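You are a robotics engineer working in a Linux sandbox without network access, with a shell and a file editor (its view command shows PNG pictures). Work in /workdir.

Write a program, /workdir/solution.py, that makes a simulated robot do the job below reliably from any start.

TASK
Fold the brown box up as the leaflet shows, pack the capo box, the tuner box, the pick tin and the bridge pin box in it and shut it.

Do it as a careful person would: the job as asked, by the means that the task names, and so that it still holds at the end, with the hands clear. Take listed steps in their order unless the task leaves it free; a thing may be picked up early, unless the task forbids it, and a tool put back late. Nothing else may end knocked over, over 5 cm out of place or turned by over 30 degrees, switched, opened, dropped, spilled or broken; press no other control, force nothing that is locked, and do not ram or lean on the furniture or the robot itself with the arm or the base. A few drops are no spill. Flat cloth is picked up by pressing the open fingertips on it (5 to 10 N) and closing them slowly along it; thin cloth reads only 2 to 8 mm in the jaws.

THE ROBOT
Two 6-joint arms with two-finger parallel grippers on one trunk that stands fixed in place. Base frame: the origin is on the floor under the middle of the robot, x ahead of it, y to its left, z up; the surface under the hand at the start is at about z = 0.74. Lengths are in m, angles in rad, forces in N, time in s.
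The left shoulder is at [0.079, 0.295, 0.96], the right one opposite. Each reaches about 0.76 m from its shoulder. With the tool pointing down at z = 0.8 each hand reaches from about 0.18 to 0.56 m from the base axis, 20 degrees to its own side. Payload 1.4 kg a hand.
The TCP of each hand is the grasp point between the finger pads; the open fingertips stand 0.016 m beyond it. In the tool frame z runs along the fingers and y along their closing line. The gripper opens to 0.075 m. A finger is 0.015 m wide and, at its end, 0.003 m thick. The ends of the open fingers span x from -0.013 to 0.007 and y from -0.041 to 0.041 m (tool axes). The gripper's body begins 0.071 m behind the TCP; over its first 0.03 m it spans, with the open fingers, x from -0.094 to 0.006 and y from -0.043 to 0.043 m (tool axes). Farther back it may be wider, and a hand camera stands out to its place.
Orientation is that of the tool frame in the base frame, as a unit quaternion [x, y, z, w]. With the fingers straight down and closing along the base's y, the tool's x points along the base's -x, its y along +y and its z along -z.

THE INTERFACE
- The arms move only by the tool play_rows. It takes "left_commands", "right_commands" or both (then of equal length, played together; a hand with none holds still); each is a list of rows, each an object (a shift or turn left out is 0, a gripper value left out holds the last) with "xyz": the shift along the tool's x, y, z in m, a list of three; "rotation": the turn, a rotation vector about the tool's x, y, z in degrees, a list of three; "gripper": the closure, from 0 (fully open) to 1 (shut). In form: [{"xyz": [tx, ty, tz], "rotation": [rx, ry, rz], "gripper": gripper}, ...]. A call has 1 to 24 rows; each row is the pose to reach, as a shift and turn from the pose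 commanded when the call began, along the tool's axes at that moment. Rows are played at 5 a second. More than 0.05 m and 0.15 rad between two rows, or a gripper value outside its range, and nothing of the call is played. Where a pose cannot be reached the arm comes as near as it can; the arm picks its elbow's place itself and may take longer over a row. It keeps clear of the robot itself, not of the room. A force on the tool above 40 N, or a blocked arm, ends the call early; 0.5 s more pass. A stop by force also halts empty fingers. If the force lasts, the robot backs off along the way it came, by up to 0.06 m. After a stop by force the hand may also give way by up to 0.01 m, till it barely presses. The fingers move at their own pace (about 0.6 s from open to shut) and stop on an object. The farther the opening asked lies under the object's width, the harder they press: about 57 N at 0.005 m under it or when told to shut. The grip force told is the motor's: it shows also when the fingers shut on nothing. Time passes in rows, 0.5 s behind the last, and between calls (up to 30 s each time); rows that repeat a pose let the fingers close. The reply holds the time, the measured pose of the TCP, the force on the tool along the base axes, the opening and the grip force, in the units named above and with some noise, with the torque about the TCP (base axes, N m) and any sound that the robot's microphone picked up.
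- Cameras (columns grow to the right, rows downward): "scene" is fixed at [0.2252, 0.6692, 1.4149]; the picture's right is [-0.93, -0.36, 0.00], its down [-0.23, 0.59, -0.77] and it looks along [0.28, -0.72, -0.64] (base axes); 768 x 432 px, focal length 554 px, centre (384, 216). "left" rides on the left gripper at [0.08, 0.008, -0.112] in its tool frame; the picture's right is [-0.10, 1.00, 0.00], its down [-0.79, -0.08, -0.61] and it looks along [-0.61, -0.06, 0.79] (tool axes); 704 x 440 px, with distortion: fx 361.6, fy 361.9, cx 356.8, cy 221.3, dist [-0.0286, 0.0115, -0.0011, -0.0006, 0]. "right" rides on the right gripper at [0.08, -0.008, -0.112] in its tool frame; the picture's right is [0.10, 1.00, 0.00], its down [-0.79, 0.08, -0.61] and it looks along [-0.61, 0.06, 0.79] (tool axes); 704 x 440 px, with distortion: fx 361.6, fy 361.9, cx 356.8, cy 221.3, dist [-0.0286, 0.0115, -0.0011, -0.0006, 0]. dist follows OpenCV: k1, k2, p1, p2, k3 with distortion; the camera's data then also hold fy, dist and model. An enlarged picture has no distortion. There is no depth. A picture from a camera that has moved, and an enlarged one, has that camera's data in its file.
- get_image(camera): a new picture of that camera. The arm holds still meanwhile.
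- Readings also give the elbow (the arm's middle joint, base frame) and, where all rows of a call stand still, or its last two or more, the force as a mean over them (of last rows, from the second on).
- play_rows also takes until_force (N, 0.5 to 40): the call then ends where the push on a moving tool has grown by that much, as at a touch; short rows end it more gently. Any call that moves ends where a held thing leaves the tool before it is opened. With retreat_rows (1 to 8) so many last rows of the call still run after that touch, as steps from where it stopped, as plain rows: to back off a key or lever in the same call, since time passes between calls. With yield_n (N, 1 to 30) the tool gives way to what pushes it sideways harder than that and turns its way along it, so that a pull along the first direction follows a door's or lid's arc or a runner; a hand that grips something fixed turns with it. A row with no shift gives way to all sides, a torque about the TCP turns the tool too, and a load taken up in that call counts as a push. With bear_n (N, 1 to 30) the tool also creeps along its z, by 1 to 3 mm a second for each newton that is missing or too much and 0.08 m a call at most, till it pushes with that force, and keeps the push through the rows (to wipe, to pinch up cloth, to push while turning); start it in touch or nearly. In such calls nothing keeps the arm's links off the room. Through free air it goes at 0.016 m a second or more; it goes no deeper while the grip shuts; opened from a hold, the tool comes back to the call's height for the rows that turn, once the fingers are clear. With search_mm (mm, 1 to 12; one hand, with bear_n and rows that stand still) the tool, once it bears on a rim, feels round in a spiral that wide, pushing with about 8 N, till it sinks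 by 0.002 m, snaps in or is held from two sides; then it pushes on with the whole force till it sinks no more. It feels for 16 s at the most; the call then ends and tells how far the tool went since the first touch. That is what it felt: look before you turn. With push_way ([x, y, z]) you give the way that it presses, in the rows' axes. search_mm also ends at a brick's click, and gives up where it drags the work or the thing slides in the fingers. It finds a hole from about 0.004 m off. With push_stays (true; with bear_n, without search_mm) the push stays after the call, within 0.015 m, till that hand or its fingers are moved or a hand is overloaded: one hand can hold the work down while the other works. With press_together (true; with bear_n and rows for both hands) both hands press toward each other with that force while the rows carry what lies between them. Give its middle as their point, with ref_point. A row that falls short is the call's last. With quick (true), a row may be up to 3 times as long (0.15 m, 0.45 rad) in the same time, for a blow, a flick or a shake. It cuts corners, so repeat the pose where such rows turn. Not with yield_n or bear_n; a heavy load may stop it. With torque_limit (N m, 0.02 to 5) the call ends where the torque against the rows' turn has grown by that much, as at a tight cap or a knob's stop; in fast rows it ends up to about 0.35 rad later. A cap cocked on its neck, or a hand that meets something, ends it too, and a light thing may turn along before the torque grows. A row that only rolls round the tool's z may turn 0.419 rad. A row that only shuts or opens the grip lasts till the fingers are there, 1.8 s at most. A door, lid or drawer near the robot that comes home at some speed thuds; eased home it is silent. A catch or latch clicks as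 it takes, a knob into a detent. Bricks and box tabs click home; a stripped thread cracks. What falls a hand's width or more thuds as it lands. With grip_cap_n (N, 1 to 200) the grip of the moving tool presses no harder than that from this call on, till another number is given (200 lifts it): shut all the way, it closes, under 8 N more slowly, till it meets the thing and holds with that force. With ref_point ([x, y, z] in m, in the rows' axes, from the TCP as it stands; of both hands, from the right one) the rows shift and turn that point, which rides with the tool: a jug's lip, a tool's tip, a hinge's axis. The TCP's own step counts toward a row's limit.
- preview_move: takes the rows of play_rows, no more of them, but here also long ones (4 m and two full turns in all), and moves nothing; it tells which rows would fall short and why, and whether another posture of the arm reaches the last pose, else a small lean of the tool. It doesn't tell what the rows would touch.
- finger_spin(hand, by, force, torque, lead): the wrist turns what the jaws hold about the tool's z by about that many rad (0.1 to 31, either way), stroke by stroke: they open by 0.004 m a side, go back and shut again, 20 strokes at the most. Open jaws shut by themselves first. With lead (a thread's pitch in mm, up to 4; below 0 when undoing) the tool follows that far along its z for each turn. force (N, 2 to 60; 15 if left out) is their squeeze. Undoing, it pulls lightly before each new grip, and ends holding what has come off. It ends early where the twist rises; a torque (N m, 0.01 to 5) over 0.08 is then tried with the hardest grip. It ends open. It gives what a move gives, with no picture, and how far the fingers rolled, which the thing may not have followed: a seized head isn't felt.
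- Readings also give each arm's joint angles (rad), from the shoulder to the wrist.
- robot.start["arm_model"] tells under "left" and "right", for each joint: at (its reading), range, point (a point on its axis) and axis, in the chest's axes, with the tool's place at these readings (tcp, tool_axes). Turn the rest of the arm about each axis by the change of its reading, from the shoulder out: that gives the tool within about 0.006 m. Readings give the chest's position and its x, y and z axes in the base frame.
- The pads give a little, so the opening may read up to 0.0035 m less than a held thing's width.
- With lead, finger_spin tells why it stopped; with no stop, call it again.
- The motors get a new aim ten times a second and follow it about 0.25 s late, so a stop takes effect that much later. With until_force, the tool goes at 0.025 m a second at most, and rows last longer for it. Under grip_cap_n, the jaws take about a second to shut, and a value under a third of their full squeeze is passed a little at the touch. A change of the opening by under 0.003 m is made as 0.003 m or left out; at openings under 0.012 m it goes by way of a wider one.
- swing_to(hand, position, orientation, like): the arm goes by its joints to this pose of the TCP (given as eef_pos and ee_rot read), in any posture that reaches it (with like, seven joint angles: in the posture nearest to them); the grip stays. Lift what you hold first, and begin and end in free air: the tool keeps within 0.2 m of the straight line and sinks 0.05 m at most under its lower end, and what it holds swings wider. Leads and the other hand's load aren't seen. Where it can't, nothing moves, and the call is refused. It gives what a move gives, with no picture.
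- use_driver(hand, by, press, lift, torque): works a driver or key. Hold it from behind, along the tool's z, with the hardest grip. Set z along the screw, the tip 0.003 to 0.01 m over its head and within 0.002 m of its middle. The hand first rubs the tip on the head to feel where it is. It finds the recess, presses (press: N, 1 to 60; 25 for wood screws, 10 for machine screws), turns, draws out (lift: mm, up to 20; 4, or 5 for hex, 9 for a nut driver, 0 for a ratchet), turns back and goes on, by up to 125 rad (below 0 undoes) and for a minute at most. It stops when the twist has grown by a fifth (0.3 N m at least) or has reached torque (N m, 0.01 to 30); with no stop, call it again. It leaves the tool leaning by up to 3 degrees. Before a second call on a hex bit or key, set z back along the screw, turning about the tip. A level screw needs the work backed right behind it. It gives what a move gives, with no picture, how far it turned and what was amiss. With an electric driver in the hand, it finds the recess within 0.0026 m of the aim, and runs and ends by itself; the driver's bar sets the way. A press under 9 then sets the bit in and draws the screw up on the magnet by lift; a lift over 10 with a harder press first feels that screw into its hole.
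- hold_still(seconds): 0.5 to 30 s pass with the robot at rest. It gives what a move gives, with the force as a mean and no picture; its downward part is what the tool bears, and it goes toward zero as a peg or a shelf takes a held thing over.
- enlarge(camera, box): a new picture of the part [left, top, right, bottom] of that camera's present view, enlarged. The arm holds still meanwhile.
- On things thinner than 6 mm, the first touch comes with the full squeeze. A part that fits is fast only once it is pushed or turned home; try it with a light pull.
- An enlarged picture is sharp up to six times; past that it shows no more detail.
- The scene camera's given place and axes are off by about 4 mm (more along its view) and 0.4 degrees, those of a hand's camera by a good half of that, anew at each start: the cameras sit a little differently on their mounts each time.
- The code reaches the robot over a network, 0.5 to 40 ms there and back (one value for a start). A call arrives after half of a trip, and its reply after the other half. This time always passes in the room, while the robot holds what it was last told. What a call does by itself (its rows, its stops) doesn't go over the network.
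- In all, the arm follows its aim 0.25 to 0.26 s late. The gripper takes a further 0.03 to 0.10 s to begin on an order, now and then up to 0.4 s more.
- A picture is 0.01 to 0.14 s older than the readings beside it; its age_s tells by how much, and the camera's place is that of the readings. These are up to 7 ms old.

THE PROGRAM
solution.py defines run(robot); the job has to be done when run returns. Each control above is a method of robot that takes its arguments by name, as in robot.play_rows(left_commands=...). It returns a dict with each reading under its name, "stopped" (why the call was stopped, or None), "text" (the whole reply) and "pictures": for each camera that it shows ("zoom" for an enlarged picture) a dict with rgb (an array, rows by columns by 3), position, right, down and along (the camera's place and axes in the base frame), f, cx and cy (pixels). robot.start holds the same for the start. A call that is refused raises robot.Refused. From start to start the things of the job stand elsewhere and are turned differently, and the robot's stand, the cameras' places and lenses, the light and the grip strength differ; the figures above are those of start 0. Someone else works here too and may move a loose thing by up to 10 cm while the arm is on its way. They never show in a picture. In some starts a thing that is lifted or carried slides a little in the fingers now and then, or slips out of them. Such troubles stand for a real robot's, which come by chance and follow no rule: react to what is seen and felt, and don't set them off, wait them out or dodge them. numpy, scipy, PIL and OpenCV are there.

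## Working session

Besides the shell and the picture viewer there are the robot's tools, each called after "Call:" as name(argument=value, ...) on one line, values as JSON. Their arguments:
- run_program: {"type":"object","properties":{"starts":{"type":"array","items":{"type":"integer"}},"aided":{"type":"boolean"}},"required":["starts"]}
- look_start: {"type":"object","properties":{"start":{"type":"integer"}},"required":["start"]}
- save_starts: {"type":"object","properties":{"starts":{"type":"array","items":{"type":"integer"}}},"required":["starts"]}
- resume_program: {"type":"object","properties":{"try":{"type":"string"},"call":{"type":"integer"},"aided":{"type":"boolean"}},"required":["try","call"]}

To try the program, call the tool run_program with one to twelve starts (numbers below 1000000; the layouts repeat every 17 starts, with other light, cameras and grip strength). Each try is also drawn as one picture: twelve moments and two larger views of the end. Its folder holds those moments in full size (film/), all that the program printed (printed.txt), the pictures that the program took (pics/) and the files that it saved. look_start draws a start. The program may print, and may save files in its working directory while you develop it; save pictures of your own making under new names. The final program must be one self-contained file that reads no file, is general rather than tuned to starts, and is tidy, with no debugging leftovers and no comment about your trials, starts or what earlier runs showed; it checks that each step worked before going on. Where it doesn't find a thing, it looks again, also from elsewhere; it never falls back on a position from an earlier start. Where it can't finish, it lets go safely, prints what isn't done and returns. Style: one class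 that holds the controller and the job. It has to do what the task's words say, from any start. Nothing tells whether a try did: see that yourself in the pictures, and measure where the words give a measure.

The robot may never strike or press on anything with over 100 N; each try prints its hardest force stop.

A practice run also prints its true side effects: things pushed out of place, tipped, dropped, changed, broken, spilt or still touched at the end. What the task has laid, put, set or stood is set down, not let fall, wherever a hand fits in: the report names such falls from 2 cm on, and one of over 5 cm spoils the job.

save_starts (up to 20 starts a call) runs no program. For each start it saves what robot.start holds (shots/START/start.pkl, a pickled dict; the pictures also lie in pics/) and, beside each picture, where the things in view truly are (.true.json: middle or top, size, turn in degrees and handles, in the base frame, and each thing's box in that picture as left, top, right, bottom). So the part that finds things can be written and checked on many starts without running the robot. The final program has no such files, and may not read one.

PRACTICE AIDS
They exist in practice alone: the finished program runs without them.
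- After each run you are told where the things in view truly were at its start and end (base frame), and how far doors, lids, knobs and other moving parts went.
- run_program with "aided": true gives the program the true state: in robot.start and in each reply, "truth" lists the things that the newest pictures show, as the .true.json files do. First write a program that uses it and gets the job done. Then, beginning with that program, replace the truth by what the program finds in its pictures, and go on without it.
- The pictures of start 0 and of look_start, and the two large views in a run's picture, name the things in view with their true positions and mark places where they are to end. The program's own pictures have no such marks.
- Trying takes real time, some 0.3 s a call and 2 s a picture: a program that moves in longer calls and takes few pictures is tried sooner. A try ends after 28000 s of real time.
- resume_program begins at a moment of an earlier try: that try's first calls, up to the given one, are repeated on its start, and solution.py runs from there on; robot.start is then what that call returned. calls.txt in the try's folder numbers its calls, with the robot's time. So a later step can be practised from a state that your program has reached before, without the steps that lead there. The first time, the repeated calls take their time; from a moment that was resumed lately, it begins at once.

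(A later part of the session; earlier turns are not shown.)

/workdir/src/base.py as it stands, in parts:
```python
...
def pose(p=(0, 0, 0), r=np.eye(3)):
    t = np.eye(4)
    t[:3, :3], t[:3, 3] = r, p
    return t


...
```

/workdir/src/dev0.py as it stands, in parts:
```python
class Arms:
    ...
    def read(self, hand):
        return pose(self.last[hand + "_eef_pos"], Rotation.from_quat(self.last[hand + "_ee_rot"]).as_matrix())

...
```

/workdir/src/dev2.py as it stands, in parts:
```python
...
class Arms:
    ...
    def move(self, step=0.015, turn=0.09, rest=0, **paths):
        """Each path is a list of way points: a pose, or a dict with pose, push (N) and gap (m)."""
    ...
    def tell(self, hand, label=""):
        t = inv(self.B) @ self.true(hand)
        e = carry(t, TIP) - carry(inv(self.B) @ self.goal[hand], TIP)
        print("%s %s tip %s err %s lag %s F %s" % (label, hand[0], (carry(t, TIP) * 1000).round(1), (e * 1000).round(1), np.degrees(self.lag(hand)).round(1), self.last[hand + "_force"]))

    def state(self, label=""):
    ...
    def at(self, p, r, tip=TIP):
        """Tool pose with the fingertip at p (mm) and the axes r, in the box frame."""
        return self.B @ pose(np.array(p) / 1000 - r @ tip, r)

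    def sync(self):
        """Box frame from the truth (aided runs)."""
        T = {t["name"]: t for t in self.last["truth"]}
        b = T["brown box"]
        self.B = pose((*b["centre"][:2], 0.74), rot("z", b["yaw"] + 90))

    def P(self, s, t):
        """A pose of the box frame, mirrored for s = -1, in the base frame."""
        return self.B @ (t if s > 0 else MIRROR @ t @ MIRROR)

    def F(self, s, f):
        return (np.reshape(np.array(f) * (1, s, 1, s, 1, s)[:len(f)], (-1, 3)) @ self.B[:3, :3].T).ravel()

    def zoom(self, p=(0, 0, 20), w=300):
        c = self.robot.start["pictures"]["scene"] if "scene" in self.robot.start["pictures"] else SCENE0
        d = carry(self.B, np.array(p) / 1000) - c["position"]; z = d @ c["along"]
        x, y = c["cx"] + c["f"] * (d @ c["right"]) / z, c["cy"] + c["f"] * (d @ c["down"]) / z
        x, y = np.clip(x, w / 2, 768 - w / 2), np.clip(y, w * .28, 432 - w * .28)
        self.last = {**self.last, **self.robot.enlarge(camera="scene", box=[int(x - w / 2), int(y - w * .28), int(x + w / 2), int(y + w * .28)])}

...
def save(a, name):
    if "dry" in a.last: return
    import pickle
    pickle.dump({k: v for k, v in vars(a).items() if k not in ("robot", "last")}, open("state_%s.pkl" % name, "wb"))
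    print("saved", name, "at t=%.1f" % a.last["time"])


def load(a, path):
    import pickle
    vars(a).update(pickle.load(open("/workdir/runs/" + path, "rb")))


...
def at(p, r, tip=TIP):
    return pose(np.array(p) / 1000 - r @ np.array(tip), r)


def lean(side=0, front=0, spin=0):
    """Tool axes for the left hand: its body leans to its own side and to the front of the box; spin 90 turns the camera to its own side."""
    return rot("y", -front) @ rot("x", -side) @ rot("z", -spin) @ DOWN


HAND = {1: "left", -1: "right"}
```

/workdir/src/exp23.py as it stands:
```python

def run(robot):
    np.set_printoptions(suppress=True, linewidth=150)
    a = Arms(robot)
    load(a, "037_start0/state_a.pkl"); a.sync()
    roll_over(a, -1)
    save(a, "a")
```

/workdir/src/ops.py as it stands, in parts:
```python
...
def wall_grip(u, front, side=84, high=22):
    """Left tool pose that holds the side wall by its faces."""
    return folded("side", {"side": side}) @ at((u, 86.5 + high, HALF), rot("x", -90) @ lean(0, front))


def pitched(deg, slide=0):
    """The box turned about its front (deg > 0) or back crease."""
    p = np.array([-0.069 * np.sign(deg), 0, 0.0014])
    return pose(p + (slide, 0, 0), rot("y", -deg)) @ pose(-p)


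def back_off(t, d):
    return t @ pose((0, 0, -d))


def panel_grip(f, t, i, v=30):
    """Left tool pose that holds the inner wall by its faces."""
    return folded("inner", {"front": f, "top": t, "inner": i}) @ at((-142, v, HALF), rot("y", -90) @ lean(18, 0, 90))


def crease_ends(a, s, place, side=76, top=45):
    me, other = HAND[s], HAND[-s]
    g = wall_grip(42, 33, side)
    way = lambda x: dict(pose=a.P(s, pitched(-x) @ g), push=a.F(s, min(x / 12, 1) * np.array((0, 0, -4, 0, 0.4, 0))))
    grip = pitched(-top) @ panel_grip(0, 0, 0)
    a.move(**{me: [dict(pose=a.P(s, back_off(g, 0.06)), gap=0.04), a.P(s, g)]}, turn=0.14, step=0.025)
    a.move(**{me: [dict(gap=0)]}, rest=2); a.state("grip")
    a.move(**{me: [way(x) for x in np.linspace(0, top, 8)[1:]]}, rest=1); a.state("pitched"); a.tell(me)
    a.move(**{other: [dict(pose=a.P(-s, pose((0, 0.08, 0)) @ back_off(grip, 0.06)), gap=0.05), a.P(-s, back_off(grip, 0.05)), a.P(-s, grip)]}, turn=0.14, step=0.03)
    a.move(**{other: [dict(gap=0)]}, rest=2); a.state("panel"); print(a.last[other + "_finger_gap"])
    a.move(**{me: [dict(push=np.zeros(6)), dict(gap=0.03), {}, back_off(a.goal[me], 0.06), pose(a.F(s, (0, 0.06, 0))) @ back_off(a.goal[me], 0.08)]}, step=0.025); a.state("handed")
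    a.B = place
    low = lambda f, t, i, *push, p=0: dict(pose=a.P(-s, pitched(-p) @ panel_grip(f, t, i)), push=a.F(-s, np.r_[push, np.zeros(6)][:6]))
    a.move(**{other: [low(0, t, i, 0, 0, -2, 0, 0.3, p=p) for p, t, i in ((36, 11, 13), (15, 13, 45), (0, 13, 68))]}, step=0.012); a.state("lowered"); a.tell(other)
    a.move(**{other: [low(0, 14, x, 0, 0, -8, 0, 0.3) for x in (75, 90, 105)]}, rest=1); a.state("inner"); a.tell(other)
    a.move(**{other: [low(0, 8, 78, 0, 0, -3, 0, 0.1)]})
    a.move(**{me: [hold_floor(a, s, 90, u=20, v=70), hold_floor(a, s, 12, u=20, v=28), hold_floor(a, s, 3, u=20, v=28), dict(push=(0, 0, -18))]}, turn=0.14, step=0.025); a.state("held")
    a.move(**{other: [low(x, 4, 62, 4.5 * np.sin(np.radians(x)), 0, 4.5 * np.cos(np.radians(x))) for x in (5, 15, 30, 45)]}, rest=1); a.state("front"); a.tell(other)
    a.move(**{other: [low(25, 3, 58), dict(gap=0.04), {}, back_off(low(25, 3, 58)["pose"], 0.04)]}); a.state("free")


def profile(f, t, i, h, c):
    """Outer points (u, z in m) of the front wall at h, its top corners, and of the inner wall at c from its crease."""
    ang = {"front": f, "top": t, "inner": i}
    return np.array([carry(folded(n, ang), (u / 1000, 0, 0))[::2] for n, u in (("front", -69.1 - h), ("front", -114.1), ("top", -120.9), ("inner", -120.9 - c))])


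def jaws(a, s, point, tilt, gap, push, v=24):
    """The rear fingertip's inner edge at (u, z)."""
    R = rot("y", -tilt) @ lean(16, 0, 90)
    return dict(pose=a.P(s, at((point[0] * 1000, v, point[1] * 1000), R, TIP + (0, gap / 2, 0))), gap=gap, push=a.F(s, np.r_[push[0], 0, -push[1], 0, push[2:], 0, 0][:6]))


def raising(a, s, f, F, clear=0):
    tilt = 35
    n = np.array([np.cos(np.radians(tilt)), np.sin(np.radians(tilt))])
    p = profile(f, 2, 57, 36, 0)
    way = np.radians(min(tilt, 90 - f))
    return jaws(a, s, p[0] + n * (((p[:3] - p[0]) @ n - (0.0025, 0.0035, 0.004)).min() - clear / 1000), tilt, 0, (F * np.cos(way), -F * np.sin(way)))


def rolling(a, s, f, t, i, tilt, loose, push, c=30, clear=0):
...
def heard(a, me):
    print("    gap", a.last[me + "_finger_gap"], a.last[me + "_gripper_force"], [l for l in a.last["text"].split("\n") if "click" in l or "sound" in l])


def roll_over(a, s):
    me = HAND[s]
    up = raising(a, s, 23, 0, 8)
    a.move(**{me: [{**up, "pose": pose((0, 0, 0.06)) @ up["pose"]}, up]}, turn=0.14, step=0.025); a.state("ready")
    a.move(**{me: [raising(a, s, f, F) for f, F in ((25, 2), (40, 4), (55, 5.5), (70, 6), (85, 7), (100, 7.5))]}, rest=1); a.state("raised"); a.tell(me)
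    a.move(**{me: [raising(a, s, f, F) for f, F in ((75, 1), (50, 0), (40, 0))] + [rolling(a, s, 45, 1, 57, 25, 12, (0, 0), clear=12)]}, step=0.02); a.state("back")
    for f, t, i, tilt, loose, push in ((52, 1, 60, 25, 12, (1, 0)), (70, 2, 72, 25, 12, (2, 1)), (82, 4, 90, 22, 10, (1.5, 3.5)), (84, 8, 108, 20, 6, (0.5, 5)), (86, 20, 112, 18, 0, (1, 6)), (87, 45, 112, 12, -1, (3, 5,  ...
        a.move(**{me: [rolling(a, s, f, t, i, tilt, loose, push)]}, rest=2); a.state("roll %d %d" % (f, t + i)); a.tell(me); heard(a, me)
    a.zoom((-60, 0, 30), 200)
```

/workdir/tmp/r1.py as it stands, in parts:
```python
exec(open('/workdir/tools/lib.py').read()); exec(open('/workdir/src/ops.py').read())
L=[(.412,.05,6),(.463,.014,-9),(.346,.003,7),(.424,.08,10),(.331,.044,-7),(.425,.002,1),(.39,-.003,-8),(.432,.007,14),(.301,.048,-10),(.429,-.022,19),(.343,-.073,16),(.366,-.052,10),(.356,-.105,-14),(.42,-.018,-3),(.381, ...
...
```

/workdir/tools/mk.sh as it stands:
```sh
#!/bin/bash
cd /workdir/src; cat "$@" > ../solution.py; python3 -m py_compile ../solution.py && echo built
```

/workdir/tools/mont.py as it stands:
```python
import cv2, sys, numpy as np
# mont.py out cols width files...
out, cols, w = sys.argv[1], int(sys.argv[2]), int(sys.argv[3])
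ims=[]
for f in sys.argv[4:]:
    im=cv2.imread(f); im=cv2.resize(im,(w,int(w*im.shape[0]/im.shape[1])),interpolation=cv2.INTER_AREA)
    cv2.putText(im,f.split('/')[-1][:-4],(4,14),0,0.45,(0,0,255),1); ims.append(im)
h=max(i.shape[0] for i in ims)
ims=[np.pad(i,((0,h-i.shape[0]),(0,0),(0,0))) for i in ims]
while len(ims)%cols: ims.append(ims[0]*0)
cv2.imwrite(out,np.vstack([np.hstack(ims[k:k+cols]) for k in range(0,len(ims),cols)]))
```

Call:
resume_program(try="037_start0", call=54, aided=true)

```text
start 0: the program ran to its end; ended at 158 s after 11 calls; force stops 0; side effects: spares box is still touched; spares box roll is still touched; spares box inner is still touched; picture: runs/039_start0/film.png
truly, at the start (base frame, m): brown box middle [0.412, 0.05, 0.741], turned -84.0 degrees; capo box middle [0.492, 0.26, 0.749], turned -39.0 degrees; brown box inside top [0.414, 0.05, 0.743], turned -84.0 degrees; tuner box middle [0.325, -0.184, 0.749], turned -121.0 degrees; pick tin middle [0.646, 0.278, 0.748], turned -124.0 degrees; bridge pin box middle [0.654, -0.116, 0.748], turned 15.0 degrees; brown box left front ear middle [0.306, 0.148, 0.741], turned to -0.0 degrees (shut 90.0, open 0.0); brown box left side middle [0.4, 0.159, 0.741], turned to 0.0 degrees (shut 90.0, open 0.0); brown box left back ear middle [0.491, 0.169, 0.741], turned to 0.0 degrees (shut 90.0, open 0.0); brown box front wall middle [0.321, 0.04, 0.741], turned to -0.0 degrees (shut 90.0, open 0.0); patch lead middle [0.353, -0.4, 0.743]; power lead middle [0.353, -0.488, 0.743]; brown box wall top middle [0.295, 0.037, 0.741], turned to -0.0 degrees (shut 90.0, open 0.0); brown box inner wall middle [0.27, 0.034, 0.741], turned to 0.0 degrees (shut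 90.0, open 0.0); power lead middle [0.353, -0.312, 0.743]; brown box back wall middle [0.503, 0.06, 0.741], turned to -0.0 degrees (shut 90.0, open 0.0)
truly, at the end (base frame, m): brown box middle [0.41, 0.047, 0.741], turned -84.0 degrees; capo box middle [0.492, 0.26, 0.749], turned -39.0 degrees; brown box inside top [0.412, 0.047, 0.743], turned -84.0 degrees; tuner box middle [0.325, -0.184, 0.749], turned -121.0 degrees; pick tin middle [0.646, 0.278, 0.748], turned -124.0 degrees; bridge pin box middle [0.654, -0.116, 0.748], turned 15.0 degrees; brown box wall top middle [0.349, 0.04, 0.789], turned to 9.3 degrees (shut 90.0, open 0.0); brown box inner wall middle [0.372, 0.043, 0.795], turned to 66.7 degrees (shut 90.0, open 0.0); brown box front wall middle [0.345, 0.04, 0.764], turned to 98.2 degrees (shut 90.0, open 0.0); brown box left side middle [0.401, 0.14, 0.763], turned to 71.9 degrees (shut 90.0, open 0.0); brown box left back ear middle [0.475, 0.124, 0.77], turned to 74.0 degrees (shut 90.0, open 0.0); brown box right front ear middle [0.367, -0.028, 0.77], turned to 121.8 degrees (shut 90.0, open 0.0); brown box left front ear middle [0.354, 0.112, 0.77], turned to 124.1 degrees (shut 90.0, open 0.0); brown box back wall middle [0.5, 0.056, 0.749], turned to 18.5 degrees (shut 90.0, open 0.0); brown box right side middle [0.42, -0.046, 0.763], turned to 72.9 degrees (shut 90.0, open 0.0); brown box right back ear middle [0.485, -0.015, 0.77], turned to 85.7 degrees (shut 90.0, open 0.0)
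truly, parts that move: brown box left front ear turns from 90 (shut) to 0 (open) degrees: -0 at the start, -0 to 134.4 on the way, 124.1 at the end; brown box left side turns from 90 (shut) to 0 (open) degrees: 0 at the start, 0 to 74.1 on the way, 71.9 at the end; brown box left back ear turns from 90 (shut) to 0 (open) degrees: 0 at the start, 0 to 76 on the way, 74 at the end; brown box front wall turns from 90 (shut) to 0 (open) degrees: -0 at the start, -0 to 102.2 on the way, 98.2 at the end; brown box wall top turns from 90 (shut) to 0 (open) degrees: -0 at the start, -0 to 9.3 on the way, 9.3 at the end; brown box inner wall turns from 90 (shut) to 0 (open) degrees: 0 at the start, 0 to 68.9 on the way, 66.7 at the end; brown box back wall turns from 90 (shut) to 0 (open) degrees: -0 at the start, -0 to 18.6 on the way, 18.5 at the end; brown box right front ear turns from 90 (shut) to 0 (open) degrees: 73.1 at the start, 73.1 to 133.4 on the way, 121.8 at the end
ready t=144 box [0.41, 0.046, 0.741] -84.0 tilt 0 bw=19 fw=18 iw=57 lbe=76 lfe=76 ls=74 rbe=86 rfe=73 rs=73 wt=1
raised t=146 box [0.41, 0.046, 0.741] -84.0 tilt 0 bw=19 fw=102 iw=52 lbe=74 lfe=134 ls=67 rbe=86 rfe=133 rs=67
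 r tip [-62.5 -25.1  42.9] err [ 3.8 -1.1  7.3] lag [-1.7  1.  -2.  -3.3  1.6 -1.9] F [-9.5, -3.4, 3.1]
back t=149 box [0.41, 0.046, 0.741] -84.0 tilt 0 bw=19 fw=50 iw=52 lbe=74 lfe=76 ls=67 rbe=86 rfe=74 rs=66
roll 52 61 t=150 box [0.41, 0.046, 0.741] -84.0 tilt 0 bw=19 fw=56 iw=55 lbe=74 lfe=76 ls=67 rbe=86 rfe=74 rs=66
 r tip [-108.5  -24.3   66.9] err [ 1.8 -0.3  3.6] lag [-0.2  1.  -0.9 -0.3 -0.1 -0.4] F [-2.2, -2.6, 0.4]
    gap 0.0385 0.1 []
roll 70 74 t=151 box [0.41, 0.046, 0.741] -84.0 tilt 0 bw=19 fw=74 iw=65 lbe=74 lfe=82 ls=67 rbe=86 rfe=82 rs=66 wt=2
 r tip [-79.6 -24.   64.6] err [ 3.6 -0.   2.7] lag [-0.5  0.8 -0.8  0.  -0.3 -0.9] F [-3.4, -2.4, 1.1]
    gap 0.0416 0.0 []
roll 82 94 t=153 box [0.41, 0.046, 0.741] -84.0 tilt 0 bw=19 fw=92 iw=67 lbe=74 lfe=107 ls=69 rbe=86 rfe=107 rs=69 wt=3
 r tip [-58.6 -23.5  55.7] err [7.4 0.5 6.4] lag [-0.3  1.9 -0.2  1.9 -1.7 -0.3] F [-3.3, -2.2, 4.0]
    gap 0.0416 0.8 []
roll 84 116 t=154 box [0.41, 0.046, 0.741] -84.0 tilt 0 bw=19 fw=97 iw=68 lbe=74 lfe=116 ls=72 rbe=86 rfe=116 rs=72 wt=4
 r tip [-51.1 -23.4  52.8] err [11.1  0.6 15.1] lag [-0.3  3.5  0.3  3.2 -3.8  0.4] F [-4.0, -3.1, 9.7]
    gap 0.0369 1.1 []
roll 86 132 t=155 box [0.41, 0.046, 0.741] -84.0 tilt 0 bw=18 fw=97 iw=69 lbe=74 lfe=117 ls=72 rbe=86 rfe=117 rs=72 wt=5
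 r tip [-50.8 -23.3  52.4] err [ 8.3  0.7 21.2] lag [-0.9  4.6  1.1  0.7 -4.1  0.4] F [-7.3, -4.3, 15.0]
    gap 0.0289 5.7 []
roll 87 157 t=156 box [0.41, 0.046, 0.741] -84.0 tilt 0 bw=18 fw=98 iw=68 lbe=74 lfe=119 ls=73 rbe=86 rfe=119 rs=73 wt=8
 r tip [-53.7 -22.9  52.4] err [ 7.8  1.1 29.3] lag [-1.4  5.3  0.8 -3.6 -2.2 -0.4] F [-9.2, -4.2, 19.8]
    gap 0.019 5.6 []
roll 88 177 t=158 box [0.41, 0.047, 0.741] -84.0 tilt 0 bw=18 fw=98 iw=67 lbe=74 lfe=124 ls=72 rbe=86 rfe=122 rs=73 wt=9
 r tip [-55.2 -20.1  53.7] err [ 9.6  3.9 34.3] lag [-1.   5.5  0.5 -4.4 -0.8 -1.6] F [-9.0, -5.3, 17.1]
    gap 0.0094 0.1 []
saved a at t=157.6
```

```bash
cd /workdir; python3 - <<'E'
s=open('src/ops.py').read()
s=s[:s.index("def roll_over(")]+'''def roll_over(a, s):
    me, other = HAND[s], HAND[-s]
    hold = lambda side, *push: dict(pose=a.P(-s, wall_grip(20, 20, side)), push=a.F(-s, push))
    up = raising(a, s, 23, 0, 8)
    a.move(**{other: [dict(push=(0, 0, 0)), pose((0, 0, 0.07)) @ a.goal[other], dict(pose=back_off(hold(76, 0, 0, 0)["pose"], 0.06), gap=0.04), hold(76, 0, 0, 0), dict(gap=0), {}, hold(76, 0, 0, -10)],
              me: [{**up, "pose": pose((0, 0, 0.06)) @ up["pose"]}] * 5 + [up]}, turn=0.14, step=0.025); a.state("ready")
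    a.move(**{me: [raising(a, s, f, F) for f, F in ((25, 2), (40, 3.5), (55, 4.5), (70, 5), (74, 5), (90, 7.5))],
              other: [hold(x, -F, -v, -12) for x, F, v in ((76, 1, 0), (76, 2, 0), (76, 3, 0), (84, 3, 2), (93, 3, 4), (93, 4, 4))]}, rest=1); a.state("raised"); a.tell(me); a.tell(other)
    a.move(**{me: [raising(a, s, f, F) for f, F in ((75, 1), (50, 0), (40, 0))] + [rolling(a, s, 45, 1, 57, 25, 12, (0, 0), clear=12)], other: hold(93, -1, -4, -12)}, step=0.02); a.state("back")
    for f, t, i, tilt, loose, push in ((52, 1, 60, 25, 12, (1, 0)), (70, 2, 72, 25, 12, (2, 1)), (86, 4, 80, 22, 10, (1.5, 3.5)), (88, 20, 88, 20, 6, (0.5, 7)), (89, 40, 92, 18, 0, (1, 8)), (90, 55, 100, 12, -1, (3, 6, 0.05)), (90, 75, 100, 4, -2, (3, 3, 0.08))):
        a.move(**{me: [rolling(a, s, f, t, i, tilt, loose, push)]}, rest=2); a.state("roll %d %d" % (f, t + i)); a.tell(me); heard(a, me)
    a.zoom((-60, 0, 30), 200)
'''
open('src/ops.py','w').write(s)
E
tools/mk.sh base.py model.py dev2.py ops.py exp23.py; python3 tools/dryall.py 0 5
```

```text
built
                  0    5 |    0    5
ready            58   58 |    5    5 |   10   19  t=10
raised            4    4 |   74   57 |   23   38  t=13
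back              4    4 |   77   57 |   25   39  t=15
roll 52 61       22   22 |   88   78 |   37   50  t=16
roll 70 74       21   21 |   94   84 |   59   74  t=18
roll 86 84        9    9 |   86   92 |   84   99  t=19
roll 88 108       5    5 |   82   94 |   92  107  t=20
roll 89 132       3    3 |   80   91 |  101  116  t=21
roll 90 155      -2   -2 |   72   83 |  113  128  t=23
roll 90 175     -16  -16 |   60   71 |  135  149  t=24
```

Call:
resume_program(try="037_start0", call=54, aided=true)

```text
start 0: the program ran to its end; ended at 164 s after 12 calls; force stops 0; side effects: spares box inner is still touched; picture: runs/040_start0/film.png
truly, at the start (base frame, m): brown box middle [0.412, 0.05, 0.741], turned -84.0 degrees; capo box middle [0.492, 0.26, 0.749], turned -39.0 degrees; brown box inside top [0.414, 0.05, 0.743], turned -84.0 degrees; tuner box middle [0.325, -0.184, 0.749], turned -121.0 degrees; pick tin middle [0.646, 0.278, 0.748], turned -124.0 degrees; bridge pin box middle [0.654, -0.116, 0.748], turned 15.0 degrees; brown box left front ear middle [0.306, 0.148, 0.741], turned to -0.0 degrees (shut 90.0, open 0.0); brown box left side middle [0.4, 0.159, 0.741], turned to 0.0 degrees (shut 90.0, open 0.0); brown box left back ear middle [0.491, 0.169, 0.741], turned to 0.0 degrees (shut 90.0, open 0.0); brown box front wall middle [0.321, 0.04, 0.741], turned to -0.0 degrees (shut 90.0, open 0.0); patch lead middle [0.353, -0.4, 0.743]; power lead middle [0.353, -0.488, 0.743]; brown box wall top middle [0.295, 0.037, 0.741], turned to -0.0 degrees (shut 90.0, open 0.0); brown box inner wall middle [0.27, 0.034, 0.741], turned to 0.0 degrees (shut 90.0, open 0.0); power lead middle [0.353, -0.312, 0.743]; brown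 box back wall middle [0.503, 0.06, 0.741], turned to -0.0 degrees (shut 90.0, open 0.0)
truly, at the end (base frame, m): brown box middle [0.468, 0.072, 0.741], turned -76.0 degrees; capo box middle [0.492, 0.26, 0.749], turned -39.0 degrees; brown box inside top [0.469, 0.073, 0.743], turned -76.0 degrees; tuner box middle [0.325, -0.184, 0.749], turned -121.0 degrees; pick tin middle [0.646, 0.278, 0.748], turned -124.0 degrees; bridge pin box middle [0.654, -0.116, 0.748], turned 15.0 degrees; brown box left front ear middle [0.371, 0.129, 0.773], turned to 58.9 degrees (shut 90.0, open 0.0); brown box inner wall middle [0.332, 0.039, 0.759], turned to 24.6 degrees (shut 90.0, open 0.0); brown box wall top middle [0.354, 0.045, 0.747], turned to -1.6 degrees (shut 90.0, open 0.0); brown box front wall middle [0.379, 0.051, 0.744], turned to 7.2 degrees (shut 90.0, open 0.0); brown box right front ear middle [0.411, -0.01, 0.771], turned to 72.7 degrees (shut 90.0, open 0.0); brown box left side middle [0.445, 0.168, 0.761], turned to 58.7 degrees (shut 90.0, open 0.0); brown box left back ear middle [0.519, 0.164, 0.773], turned to 75.9 degrees (shut 90.0, open 0.0); brown box right side middle [0.49, -0.018, 0.763], turned to 73.4 degrees (shut 90.0, open 0.0); brown box back wall middle [0.556, 0.094, 0.748], turned to 16.8 degrees (shut 90.0, open 0.0); brown box right back ear middle [0.55, 0.022, 0.77], turned to 85.6 degrees (shut 90.0, open 0.0)
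truly, parts that move: brown box left front ear turns from 90 (shut) to 0 (open) degrees: -0 at the start, -0 to 76.2 on the way, 58.9 at the end; brown box left side turns from 90 (shut) to 0 (open) degrees: 0 at the start, 0 to 74.1 on the way, 58.7 at the end; brown box left back ear turns from 90 (shut) to 0 (open) degrees: 0 at the start, 0 to 76 on the way, 75.9 at the end; brown box front wall turns from 90 (shut) to 0 (open) degrees: -0 at the start, -0 to 22.6 on the way, 7.2 at the end; brown box wall top turns from 90 (shut) to 0 (open) degrees: -0 at the start, -4.9 to 1.2 on the way, -1.6 at the end; brown box inner wall turns from 90 (shut) to 0 (open) degrees: 0 at the start, 0 to 56.7 on the way, 24.6 at the end; brown box back wall turns from 90 (shut) to 0 (open) degrees: -0 at the start, -0 to 18.6 on the way, 16.8 at the end; brown box right front ear turns from 90 (shut) to 0 (open) degrees: 73.1 at the start, 72.7 to 73.1 on the way, 72.7 at the end
ready t=149 box [0.452, 0.062, 0.743] -85.0 tilt 1 bw=18 iw=43 lbe=76 lfe=76 ls=61 rbe=86 rfe=73 rs=73 wt=-2
  !! arms close 4 at row 10 of 11
raised t=152 box [0.478, 0.073, 0.742] -79.0 tilt 0 bw=17 fw=6 iw=52 lbe=76 lfe=41 ls=58 rbe=86 rfe=73 rs=73
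 r tip [-67.6 -21.9  43.9] err [4.9 2.1 7.9] lag [-1.7  0.5 -2.  -4.2  3.1  0.4] F [-6.7, -2.2, 1.1]
 l tip [-11.2  84.1   4.3] err [-31.2  -1.3 -19.1] lag [ 0.9  1.6  0.3  2.9 -2.3  0.6] F [0.9, 3.1, 2.8]
back t=154 box [0.461, 0.064, 0.741] -82.0 tilt 0 bw=17 fw=10 iw=43 lbe=76 lfe=59 ls=59 rbe=86 rfe=73 rs=73 wt=-2
roll 52 61 t=156 box [0.461, 0.064, 0.741] -82.0 tilt 0 bw=17 fw=10 iw=43 lbe=76 lfe=59 ls=59 rbe=86 rfe=73 rs=73 wt=-2
 r tip [-107.5  -25.4   66.1] err [ 2.7 -1.4  2.8] lag [-0.2  0.7 -0.7 -0.6 -0.4 -0.4] F [-1.6, -1.3, 0.6]
    gap 0.0382 0.0 []
roll 70 74 t=157 box [0.461, 0.064, 0.741] -82.0 tilt 0 bw=17 fw=10 iw=43 lbe=76 lfe=59 ls=59 rbe=86 rfe=73 rs=73 wt=-2
 r tip [-76.6 -27.2  65.5] err [ 6.7 -3.2  3.6] lag [-0.1  0.8 -0.6 -0.2 -0.7 -0.6] F [-1.3, -2.3, 0.7]
    gap 0.0411 0.1 []
roll 86 84 t=158 box [0.467, 0.069, 0.743] -78.0 tilt 2 bw=17 fw=2 iw=48 lbe=76 lfe=59 ls=59 rbe=86 rfe=73 rs=73
 r tip [-65.7 -29.5  47.9] err [-2.6 -5.5 -5. ] lag [-0.2  1.  -0.6  0.4 -0.5 -0.5] F [-2.7, -1.9, 1.9]
    gap 0.0442 0.1 []
roll 88 108 t=160 box [0.469, 0.072, 0.742] -76.0 tilt 1 bw=17 fw=1 iw=18 lbe=76 lfe=59 ls=59 rbe=86 rfe=73 rs=73 wt=-5
 r tip [-77.7 -34.7  22.4] err [-19.4 -10.7 -16.8] lag [-0.6  1.3 -0.2  0.7 -0.4 -0.4] F [-1.8, -2.4, 0.8]
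    gap 0.0411 0.0 []
  !! arms close 3 at row 1 of 3
roll 89 132 t=161 box [0.47, 0.073, 0.742] -75.0 tilt 0 bw=17 iw=4 lbe=76 lfe=59 ls=59 rbe=86 rfe=73 rs=73 wt=-5
 r tip [-77.6 -36.5   9.3] err [-21.2 -12.5 -19.1] lag [-0.7  1.2 -0.4 -0.3 -0.3 -0.7] F [-3.2, -2.3, 2.0]
    gap 0.0302 0.2 []
  !! arms close -2 at row 2 of 4
roll 90 155 t=162 box [0.47, 0.074, 0.741] -75.0 tilt 0 bw=17 fw=2 iw=21 lbe=76 lfe=59 ls=59 rbe=86 rfe=73 rs=73 wt=-2
 r tip [-52.8 -29.6  15.5] err [ 6.8 -5.6 -6.1] lag [-0.2  1.1 -0.5  1.3 -0.8 -0.4] F [-1.2, -2.1, 1.7]
    gap 0.0203 0.1 []
  !! arms close -16 at row 2 of 4
roll 90 175 t=164 box [0.468, 0.072, 0.741] -76.0 tilt 0 bw=17 fw=7 iw=25 lbe=76 lfe=59 ls=59 rbe=86 rfe=73 rs=73 wt=-2
 r tip [-52.5 -25.2  17.1] err [11.  -1.2 -0.9] lag [-0.6  1.1 -1.3  0.6 -1.2 -0.5] F [-3.8, -3.0, 0.8]
    gap 0.0104 0.0 []
saved a at t=163.5
```

```bash
cd /workdir; ls runs/040_start0/film; python3 tools/mont.py tmp/m.png 2 700 $(ls runs/040_start0/film/*.png | tail -6 | head -4)
```

```text
00_140s.png
01_140s.png
02_148s.png
03_148s.png
04_148s.png
05_148s.png
06_156s.png
07_156s.png
08_156s.png
09_156s.png
10_164s.png
11_164s.png
```

View /workdir/tmp/m.png

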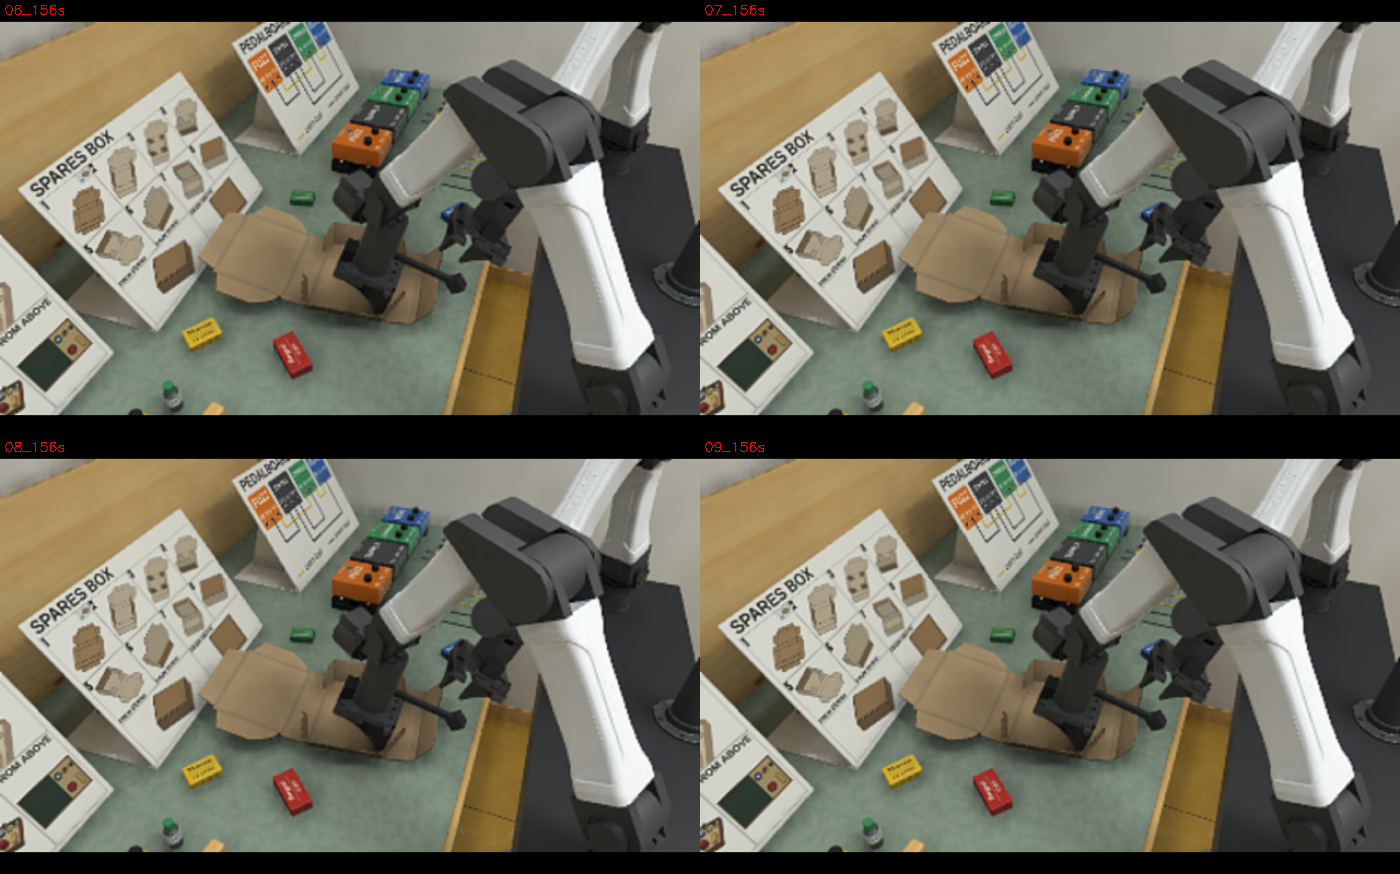

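```bash
cd /workdir; python3 - <<'E'
s=open('src/ops.py').read()
old=s[s.index("def crease_ends("):s.index("def profile(")]
new='''def holding(a, s, side=76, p=0, push=(0, 0, 0, 0, 0, 0)):
    return dict(pose=a.P(s, pitched(-p) @ wall_grip(42, 30, side)), push=a.F(s, push))


def crease_ends(a, s, side=76, top=45):
    me, other = HAND[s], HAND[-s]
    g = holding(a, s, side)["pose"]
    way = lambda x: holding(a, s, side, x, min(x / 12, 1) * np.array((0, 0, -4, 0, 0.4, 0)))
    grip = pitched(-top) @ panel_grip(0, 0, 0)
    a.move(**{me: [dict(pose=back_off(g, 0.06), gap=0.04), g]}, turn=0.14, step=0.025)
    a.move(**{me: [dict(gap=0)]}, rest=2); a.state("grip")
    a.move(**{me: [way(x) for x in np.linspace(0, top, 8)[1:]]}, rest=1); a.state("pitched"); a.tell(me)
    a.move(**{other: [dict(pose=a.P(-s, pose((0, 0.08, 0)) @ back_off(grip, 0.06)), gap=0.05), a.P(-s, back_off(grip, 0.05)), a.P(-s, grip)]}, turn=0.14, step=0.03)
    a.move(**{other: [dict(gap=0)]}, rest=2); a.state("panel"); print(a.last[other + "_finger_gap"])
    low = lambda f, t, i, *push, p=0: dict(pose=a.P(-s, pitched(-p) @ panel_grip(f, t, i)), push=a.F(-s, np.r_[push, np.zeros(6)][:6]))
    steps = ((36, 11, 13), (25, 12, 30), (12, 13, 50), (0, 13, 68))
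    a.move(**{other: [low(0, t, i, 0, 0, -2, 0, 0.3, p=p) for p, t, i in steps], me: [holding(a, s, side, p) for p, t, i in steps]}, step=0.012); a.state("lowered"); a.tell(other)
    a.move(**{other: [low(0, 12, x, 0, 0, -8, 0, 0.2) for x in (75, 90, 108)], me: holding(a, s, side, 0, (0, 0, -12))}, rest=1); a.state("inner"); a.tell(other)
    a.move(**{other: [low(0, 6, 72, 0, 0, -2, 0, 0.05)] + [low(x, 3, 60, 4 * np.sin(np.radians(x)), 0, 4 * np.cos(np.radians(x))) for x in (5, 15, 30, 45, 60)]}, rest=1); a.state("front"); a.tell(other)
    end = low(30, 2, 58)
    a.move(**{other: [end, dict(gap=0.04), {}, back_off(end["pose"], 0.05)]}); a.state("free")


'''
s=s.replace(old,new)
s=s.replace("push, v=24):","push, v=42):").replace('lean(16, 0, 90)\n    return dict(pose=a.P(s, at((point','lean(18, 0, 90)\n    return dict(pose=a.P(s, at((point')
old=s[s.index("    hold = lambda side, *push"):s.index('    a.move(**{me: [raising(a, s, f, F) for f, F in ((25')]
s=s.replace(old,'''    hold = lambda side, *push: holding(a, -s, side, 0, push)
    up = raising(a, s, 27, 0, 8)
    a.move(**{me: [{**up, "pose": pose((0, 0, 0.03)) @ back_off(up["pose"], 0.06)}, back_off(up["pose"], 0.05), up]}, turn=0.14, step=0.025); a.state("ready")
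''').replace("((25, 2), (40, 3.5)","((29, 2), (40, 3.5)")
s=s.replace('''    a.zoom((-60, 0, 30), 200)
''','''        if t == 20: save(a, "b")
    a.zoom((-60, 0, 30), 200)
''')
open('src/ops.py','w').write(s)
E
cat > src/exp22.py <<'E'

def run(robot):
    np.set_printoptions(suppress=True, linewidth=150)
    a = Arms(robot)
    load(a, "029_start0/state_a.pkl"); a.sync()
    crease_ends(a, 1)
    save(a, "a")
    roll_over(a, -1)
    save(a, "c")
E
tools/mk.sh base.py model.py dev2.py ops.py exp22.py; python3 tools/dryall.py 0 5 13
```

```text
built
                  0    5   13 |    0    5   13
grip            426  382  363 |   41   40   40 |   46   54   61  t=5
pitched         431  387  367 |    5  -14  -21 |  102  126  130  t=8
panel           122  115  110 |   38   38   38 |   53   55   51  t=14
lowered          51   51   51 |   12   -8  -15 |   45   56   48  t=17
inner            44   44   42 |   24   36   45 |   58   72   63  t=21
front            41   41   40 |    5   16   26 |   32   46   43  t=26
free             41   41   40 |   15   26   36 |   86   99   90  t=29
ready            74   74   74 |   54   45   43 |   -5    0   -5  t=32
raised           34   34   34 |   65   56   53 |   33   47   40  t=34
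back             34   34   34 |   67   57   54 |   26   39   35  t=36
roll 52 61       55   55   55 |   78   69   65 |   40   50   46  t=38
roll 70 74       51   51   49 |   84   74   70 |   61   74   69  t=39
roll 86 84       35   34   33 |   93   82   77 |   85   98   94  t=40
roll 88 108      28   28   27 |   92   89   82 |   93  106  102  t=42
roll 89 132      23   23   22 |   89   93   86 |  102  114  107  t=43
roll 90 155      14   14   13 |   81   92   90 |  114  127  120  t=44
roll 90 175       7    7    5 |   68   80   88 |  136  150  139  t=45
```

```bash
cd /workdir; sed -i 's/pose((0, 0, 0.03)) @ back_off(up\["pose"\], 0.06)}, back_off(up\["pose"\], 0.05), up/pose((0, 0, 0.055)) @ back_off(up["pose"], 0.035)}, back_off(up["pose"], 0.03), up/; s/wall_grip(42, 30, side)/wall_grip(42, 33, side)/' src/ops.py; tools/mk.sh base.py model.py dev2.py ops.py exp22.py; python3 tools/dryall.py 0 | grep -E "ready|pitch|175"
```

```text
built
pitched         426 |   11 |   98  t=8
ready            70 |   57 |   -1  t=32
roll 90 175       3 |   68 |  136  t=45
```

Call:
resume_program(try="029_start0", call=42, aided=true)

```text
start 0: the program ran to its end; ended at 154 s after 20 calls; force stops 0; side effects: spares box left side is still touched; picture: runs/041_start0/film.png
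truly, at the start (base frame, m): brown box middle [0.412, 0.05, 0.741], turned -84.0 degrees; capo box middle [0.492, 0.26, 0.749], turned -39.0 degrees; brown box inside top [0.414, 0.05, 0.743], turned -84.0 degrees; tuner box middle [0.325, -0.184, 0.749], turned -121.0 degrees; pick tin middle [0.646, 0.278, 0.748], turned -124.0 degrees; bridge pin box middle [0.654, -0.116, 0.748], turned 15.0 degrees; brown box left front ear middle [0.306, 0.148, 0.741], turned to -0.0 degrees (shut 90.0, open 0.0); brown box left side middle [0.4, 0.159, 0.741], turned to 0.0 degrees (shut 90.0, open 0.0); brown box left back ear middle [0.491, 0.169, 0.741], turned to 0.0 degrees (shut 90.0, open 0.0); brown box front wall middle [0.321, 0.04, 0.741], turned to -0.0 degrees (shut 90.0, open 0.0); patch lead middle [0.353, -0.4, 0.743]; power lead middle [0.353, -0.488, 0.743]; brown box wall top middle [0.295, 0.037, 0.741], turned to -0.0 degrees (shut 90.0, open 0.0); brown box inner wall middle [0.27, 0.034, 0.741], turned to 0.0 degrees (shut 90.0, open 0.0); power lead middle [0.353, -0.312, 0.743]; brown box back wall middle [0.503, 0.06, 0.741], turned to -0.0 degrees (shut 90.0, open 0.0)
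truly, at the end (base frame, m): brown box middle [0.407, 0.044, 0.741], turned -85.0 degrees; capo box middle [0.492, 0.26, 0.749], turned -39.0 degrees; brown box inside top [0.409, 0.045, 0.743], turned -85.0 degrees; tuner box middle [0.325, -0.184, 0.749], turned -121.0 degrees; pick tin middle [0.646, 0.278, 0.748], turned -124.0 degrees; bridge pin box middle [0.654, -0.116, 0.748], turned 15.0 degrees; brown box left side middle [0.399, 0.13, 0.764], turned to 91.3 degrees (shut 90.0, open 0.0); brown box right front ear middle [0.331, -0.034, 0.77], turned to 53.4 degrees (shut 90.0, open 0.0); brown box left back ear middle [0.473, 0.112, 0.763], turned to 76.3 degrees (shut 90.0, open 0.0); brown box right side middle [0.415, -0.048, 0.763], turned to 72.7 degrees (shut 90.0, open 0.0); brown box front wall middle [0.315, 0.036, 0.742], turned to 0.0 degrees (shut 90.0, open 0.0); brown box wall top middle [0.29, 0.034, 0.742], turned to -0.3 degrees (shut 90.0, open 0.0); brown box left front ear middle [0.329, 0.096, 0.763], turned to 75.8 degrees (shut 90.0, open 0.0); brown box back wall middle [0.498, 0.053, 0.743], turned to 5.0 degrees (shut 90.0, open 0.0); brown box inner wall middle [0.264, 0.031, 0.742], turned to 0.2 degrees (shut 90.0, open 0.0); brown box right back ear middle [0.481, -0.018, 0.77], turned to 85.6 degrees (shut 90.0, open 0.0)
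truly, parts that move: brown box left front ear turns from 90 (shut) to 0 (open) degrees: -0 at the start, -0 to 76.3 on the way, 75.8 at the end; brown box left side turns from 90 (shut) to 0 (open) degrees: 0 at the start, 0 to 91.3 on the way, 91.3 at the end; brown box left back ear turns from 90 (shut) to 0 (open) degrees: 0 at the start, 0 to 76.7 on the way, 76.3 at the end; brown box front wall turns from 90 (shut) to 0 (open) degrees: -0 at the start, -0 to 5.8 on the way, 0 at the end; brown box wall top turns from 90 (shut) to 0 (open) degrees: -0 at the start, -0.3 to 0.5 on the way, -0.3 at the end; brown box inner wall turns from 90 (shut) to 0 (open) degrees: 0 at the start, 0 to 0.2 on the way, 0.2 at the end; brown box back wall turns from 90 (shut) to 0 (open) degrees: -0 at the start, -0.1 to 20.7 on the way, 5 at the end; brown box right front ear turns from 90 (shut) to 0 (open) degrees: 73.1 at the start, 27.6 to 82.1 on the way, 53.4 at the end
.5 -1.3 -0.1 -1.2] F [-4.7, -3.9, 2.2]
front t=134 box [0.42, 0.049, 0.744] -81.0 tilt 2 bw=6 fw=2 lbe=76 lfe=76 ls=75 rbe=86 rfe=73 rs=74
 r tip [-61.5 -27.4  66.6] err [21.7  2.6  2.5] lag [ 0.   1.4 -1.7  1.8 -1.  -0.7] F [-3.9, -1.7, -0.5]
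free t=137 box [0.419, 0.049, 0.743] -81.0 tilt 2 bw=6 fw=2 lbe=76 lfe=76 ls=75 rfe=73 rs=74
saved a at t=137.1
ready t=140 box [0.419, 0.05, 0.743] -80.0 tilt 1 bw=6 fw=1 lbe=76 lfe=76 ls=75 rfe=73 rs=74
raised t=142 box [0.408, 0.045, 0.741] -84.0 tilt 0 bw=5 fw=1 lbe=76 lfe=76 ls=91 rbe=86 rfe=73 rs=74
 r tip [-37.9 -35.4  68.5] err [34.7  6.6 32.6] lag [-0.2  0.9 -0.6  0.4 -0.  -0.6] F [-1.2, -1.8, 0.1]
 l tip [33.4 80.8 17.9] err [-8.6 -4.5 -5.5] lag [ 1.8  3.3  2.2  6.5 -4.7  0.7] F [4.2, 2.8, 9.1]
back t=144 box [0.408, 0.045, 0.741] -84.0 tilt 0 bw=5 lbe=76 lfe=76 ls=91 rfe=56 rs=75
roll 52 61 t=146 box [0.407, 0.045, 0.741] -84.0 tilt 0 bw=5 lbe=76 lfe=76 ls=91 rfe=56 rs=75
 r tip [-107.7  -43.7   66.4] err [ 2.6 -1.7  3.1] lag [-0.2  0.9 -1.   0.  -0.5 -0.6] F [-1.2, -1.2, 1.0]
    gap 0.0387 0.1 []
roll 70 74 t=147 box [0.407, 0.045, 0.741] -85.0 tilt 0 bw=5 lbe=76 lfe=76 ls=91 rfe=56 rs=75
 r tip [-76.2 -44.5  64.9] err [ 7.1 -2.5  3. ] lag [-0.1  0.7 -0.8  0.3 -0.5 -0.4] F [-1.7, -2.6, 1.0]
    gap 0.0416 0.1 []
roll 86 84 t=148 box [0.407, 0.045, 0.741] -85.0 tilt 0 bw=5 lbe=76 lfe=76 ls=91 rbe=86 rfe=56 rs=75
 r tip [-66.6 -49.5  46.2] err [-3.4 -7.5 -6.8] lag [-0.2  0.9 -0.9  0.7 -0.7 -0.7] F [-2.0, -2.1, 0.8]
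    gap 0.0416 0.0 []
roll 88 108 t=150 box [0.407, 0.045, 0.741] -85.0 tilt 0 bw=5 lbe=76 lfe=76 ls=91 rbe=86 rfe=29 rs=74
 r tip [-76.4 -55.7  20. ] err [-18.1 -13.7 -19.1] lag [-0.3  1.  -0.6  1.2 -0.8 -0.6] F [-1.8, -1.5, 1.9]
    gap 0.0416 0.1 []
saved b at t=149.8
roll 89 132 t=151 box [0.407, 0.045, 0.741] -85.0 tilt 0 bw=5 lbe=76 lfe=76 ls=91 rbe=86 rfe=28 rs=77
 r tip [-75.7 -55.   10.3] err [-19.2 -13.  -18.1] lag [-0.4  1.3 -0.5  0.3 -0.2 -0.4] F [-2.9, -2.6, 3.0]
    gap 0.0307 0.2 []
roll 90 155 t=152 box [0.407, 0.045, 0.741] -85.0 tilt 0 bw=5 lbe=76 lfe=76 ls=91 rbe=86 rfe=52 rs=73
 r tip [-58.1 -51.4  13. ] err [ 1.4 -9.4 -8.5] lag [-0.3  1.  -1.   0.7 -0.6 -0.6] F [-1.5, -1.7, 0.6]
    gap 0.0208 0.0 []
  !! arms close 3 at row 2 of 4
roll 90 175 t=154 box [0.407, 0.044, 0.741] -85.0 tilt 0 bw=5 lbe=76 lfe=76 ls=91 rbe=86 rfe=53 rs=73
 r tip [-48.7 -42.7  20. ] err [14.8 -0.7  1.9] lag [-0.3  1.2 -0.9  0.6 -1.  -0.7] F [-2.6, -1.9, 0.8]
    gap 0.0104 0.2 []
saved c at t=153.6
```

```bash
cd /workdir; head -12 runs/041_start0/printed.txt; python3 tools/mont.py tmp/m.png 2 700 $(ls runs/041_start0/film/*.png | head -8 | tail -4)
```

```text
grip t=112 box [0.412, 0.048, 0.742] -85.0 tilt 0 lbe=77 lfe=76 ls=76 rbe=86 rs=73
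pitched t=116 box [0.435, 0.052, 0.77] -78.0 tilt 23 bw=21 l=2 lbe=76 lfe=76 ls=80 rbe=86 rfe=72 rs=72
 l tip [54.8 93.2 32.6] err [-10.2   1.4  -3. ] lag [-0.3  1.7 -0.4 -0.1  0.1  0.1] F [-5.5, 1.3, 2.8]
panel t=122 box [0.435, 0.052, 0.77] -78.0 tilt 23 bw=21 l=2 lbe=76 lfe=76 ls=80 rfe=72
0.0
lowered t=125 box [0.422, 0.047, 0.748] -82.0 tilt 6 bw=6 fw=6 lbe=76 lfe=76 ls=75 rfe=72 rs=72
 r tip [-139.   -40.7   16.2] err [-15.  -10.7  -7.6] lag [-0.4  1.2 -1.3 -1.1 -1.  -0.6] F [-1.7, -1.4, 1.6]
inner t=128 box [0.421, 0.048, 0.745] -81.0 tilt 3 bw=6 fw=3 lbe=76 lfe=76 ls=75 rfe=82 rs=74
 r tip [-117.2  -39.6    5.7] err [ -7.   -9.6 -15.4] lag [-0.3  1.7 -1.5 -1.3 -0.1 -1.2] F [-4.7, -3.9, 2.2]
front t=134 box [0.42, 0.049, 0.744] -81.0 tilt 2 bw=6 fw=2 lbe=76 lfe=76 ls=75 rbe=86 rfe=73 rs=74
 r tip [-61.5 -27.4  66.6] err [21.7  2.6  2.5] lag [ 0.   1.4 -1.7  1.8 -1.  -0.7] F [-3.9, -1.7, -0.5]
free t=137 box [0.419, 0.049, 0.743] -81.0 tilt 2 bw=6 fw=2 lbe=76 lfe=76 ls=75 rfe=73 rs=74
```

View /workdir/tmp/m.png

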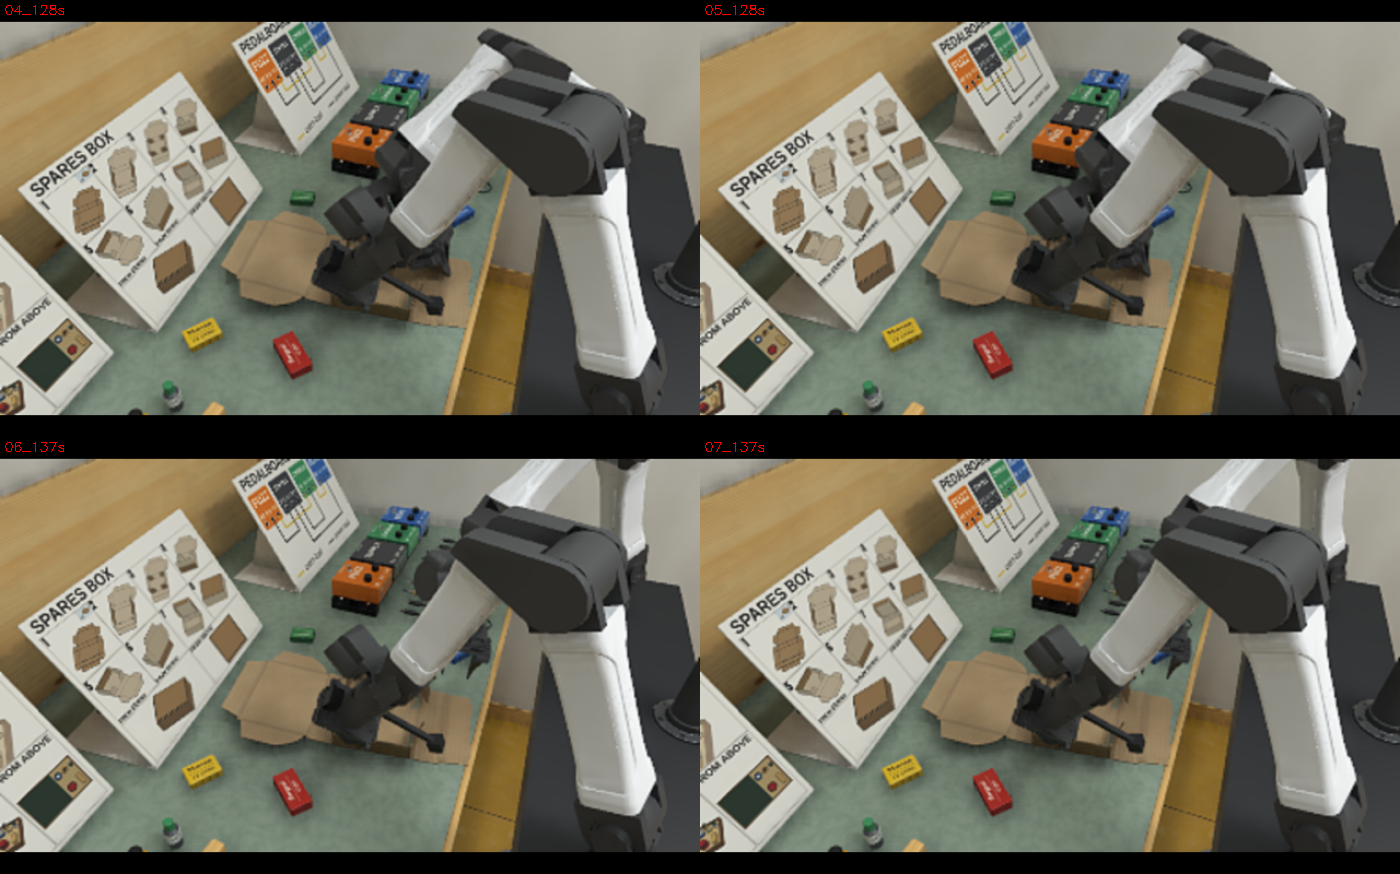

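```bash
cd /workdir; cat > src/exp23.py <<'E'

def run(robot):
    np.set_printoptions(suppress=True, linewidth=150)
    a = Arms(robot)
    load(a, "037_start0/state_a.pkl"); a.sync()
    g = holding(a, 1)["pose"]
    a.move(left=[dict(push=(0, 0, 0)), pose((0, 0, 0.07)) @ a.goal["left"], dict(pose=back_off(g, 0.06), gap=0.04), g, dict(gap=0), {}, dict(push=(0, 0, -10))], turn=0.14, step=0.025)
    roll_over(a, -1)
    save(a, "c")
E
sed -i 's/raising(a, s, 27, 0, 8)/raising(a, s, 23, 0, 8)/; s/((29, 2), (40, 3.5)/((25, 2), (40, 3.5)/; s/a.tell(me); heard(a, me)/heard(a, me)/' src/ops.py; tools/mk.sh base.py model.py dev2.py ops.py exp23.py
```

```text
built
```

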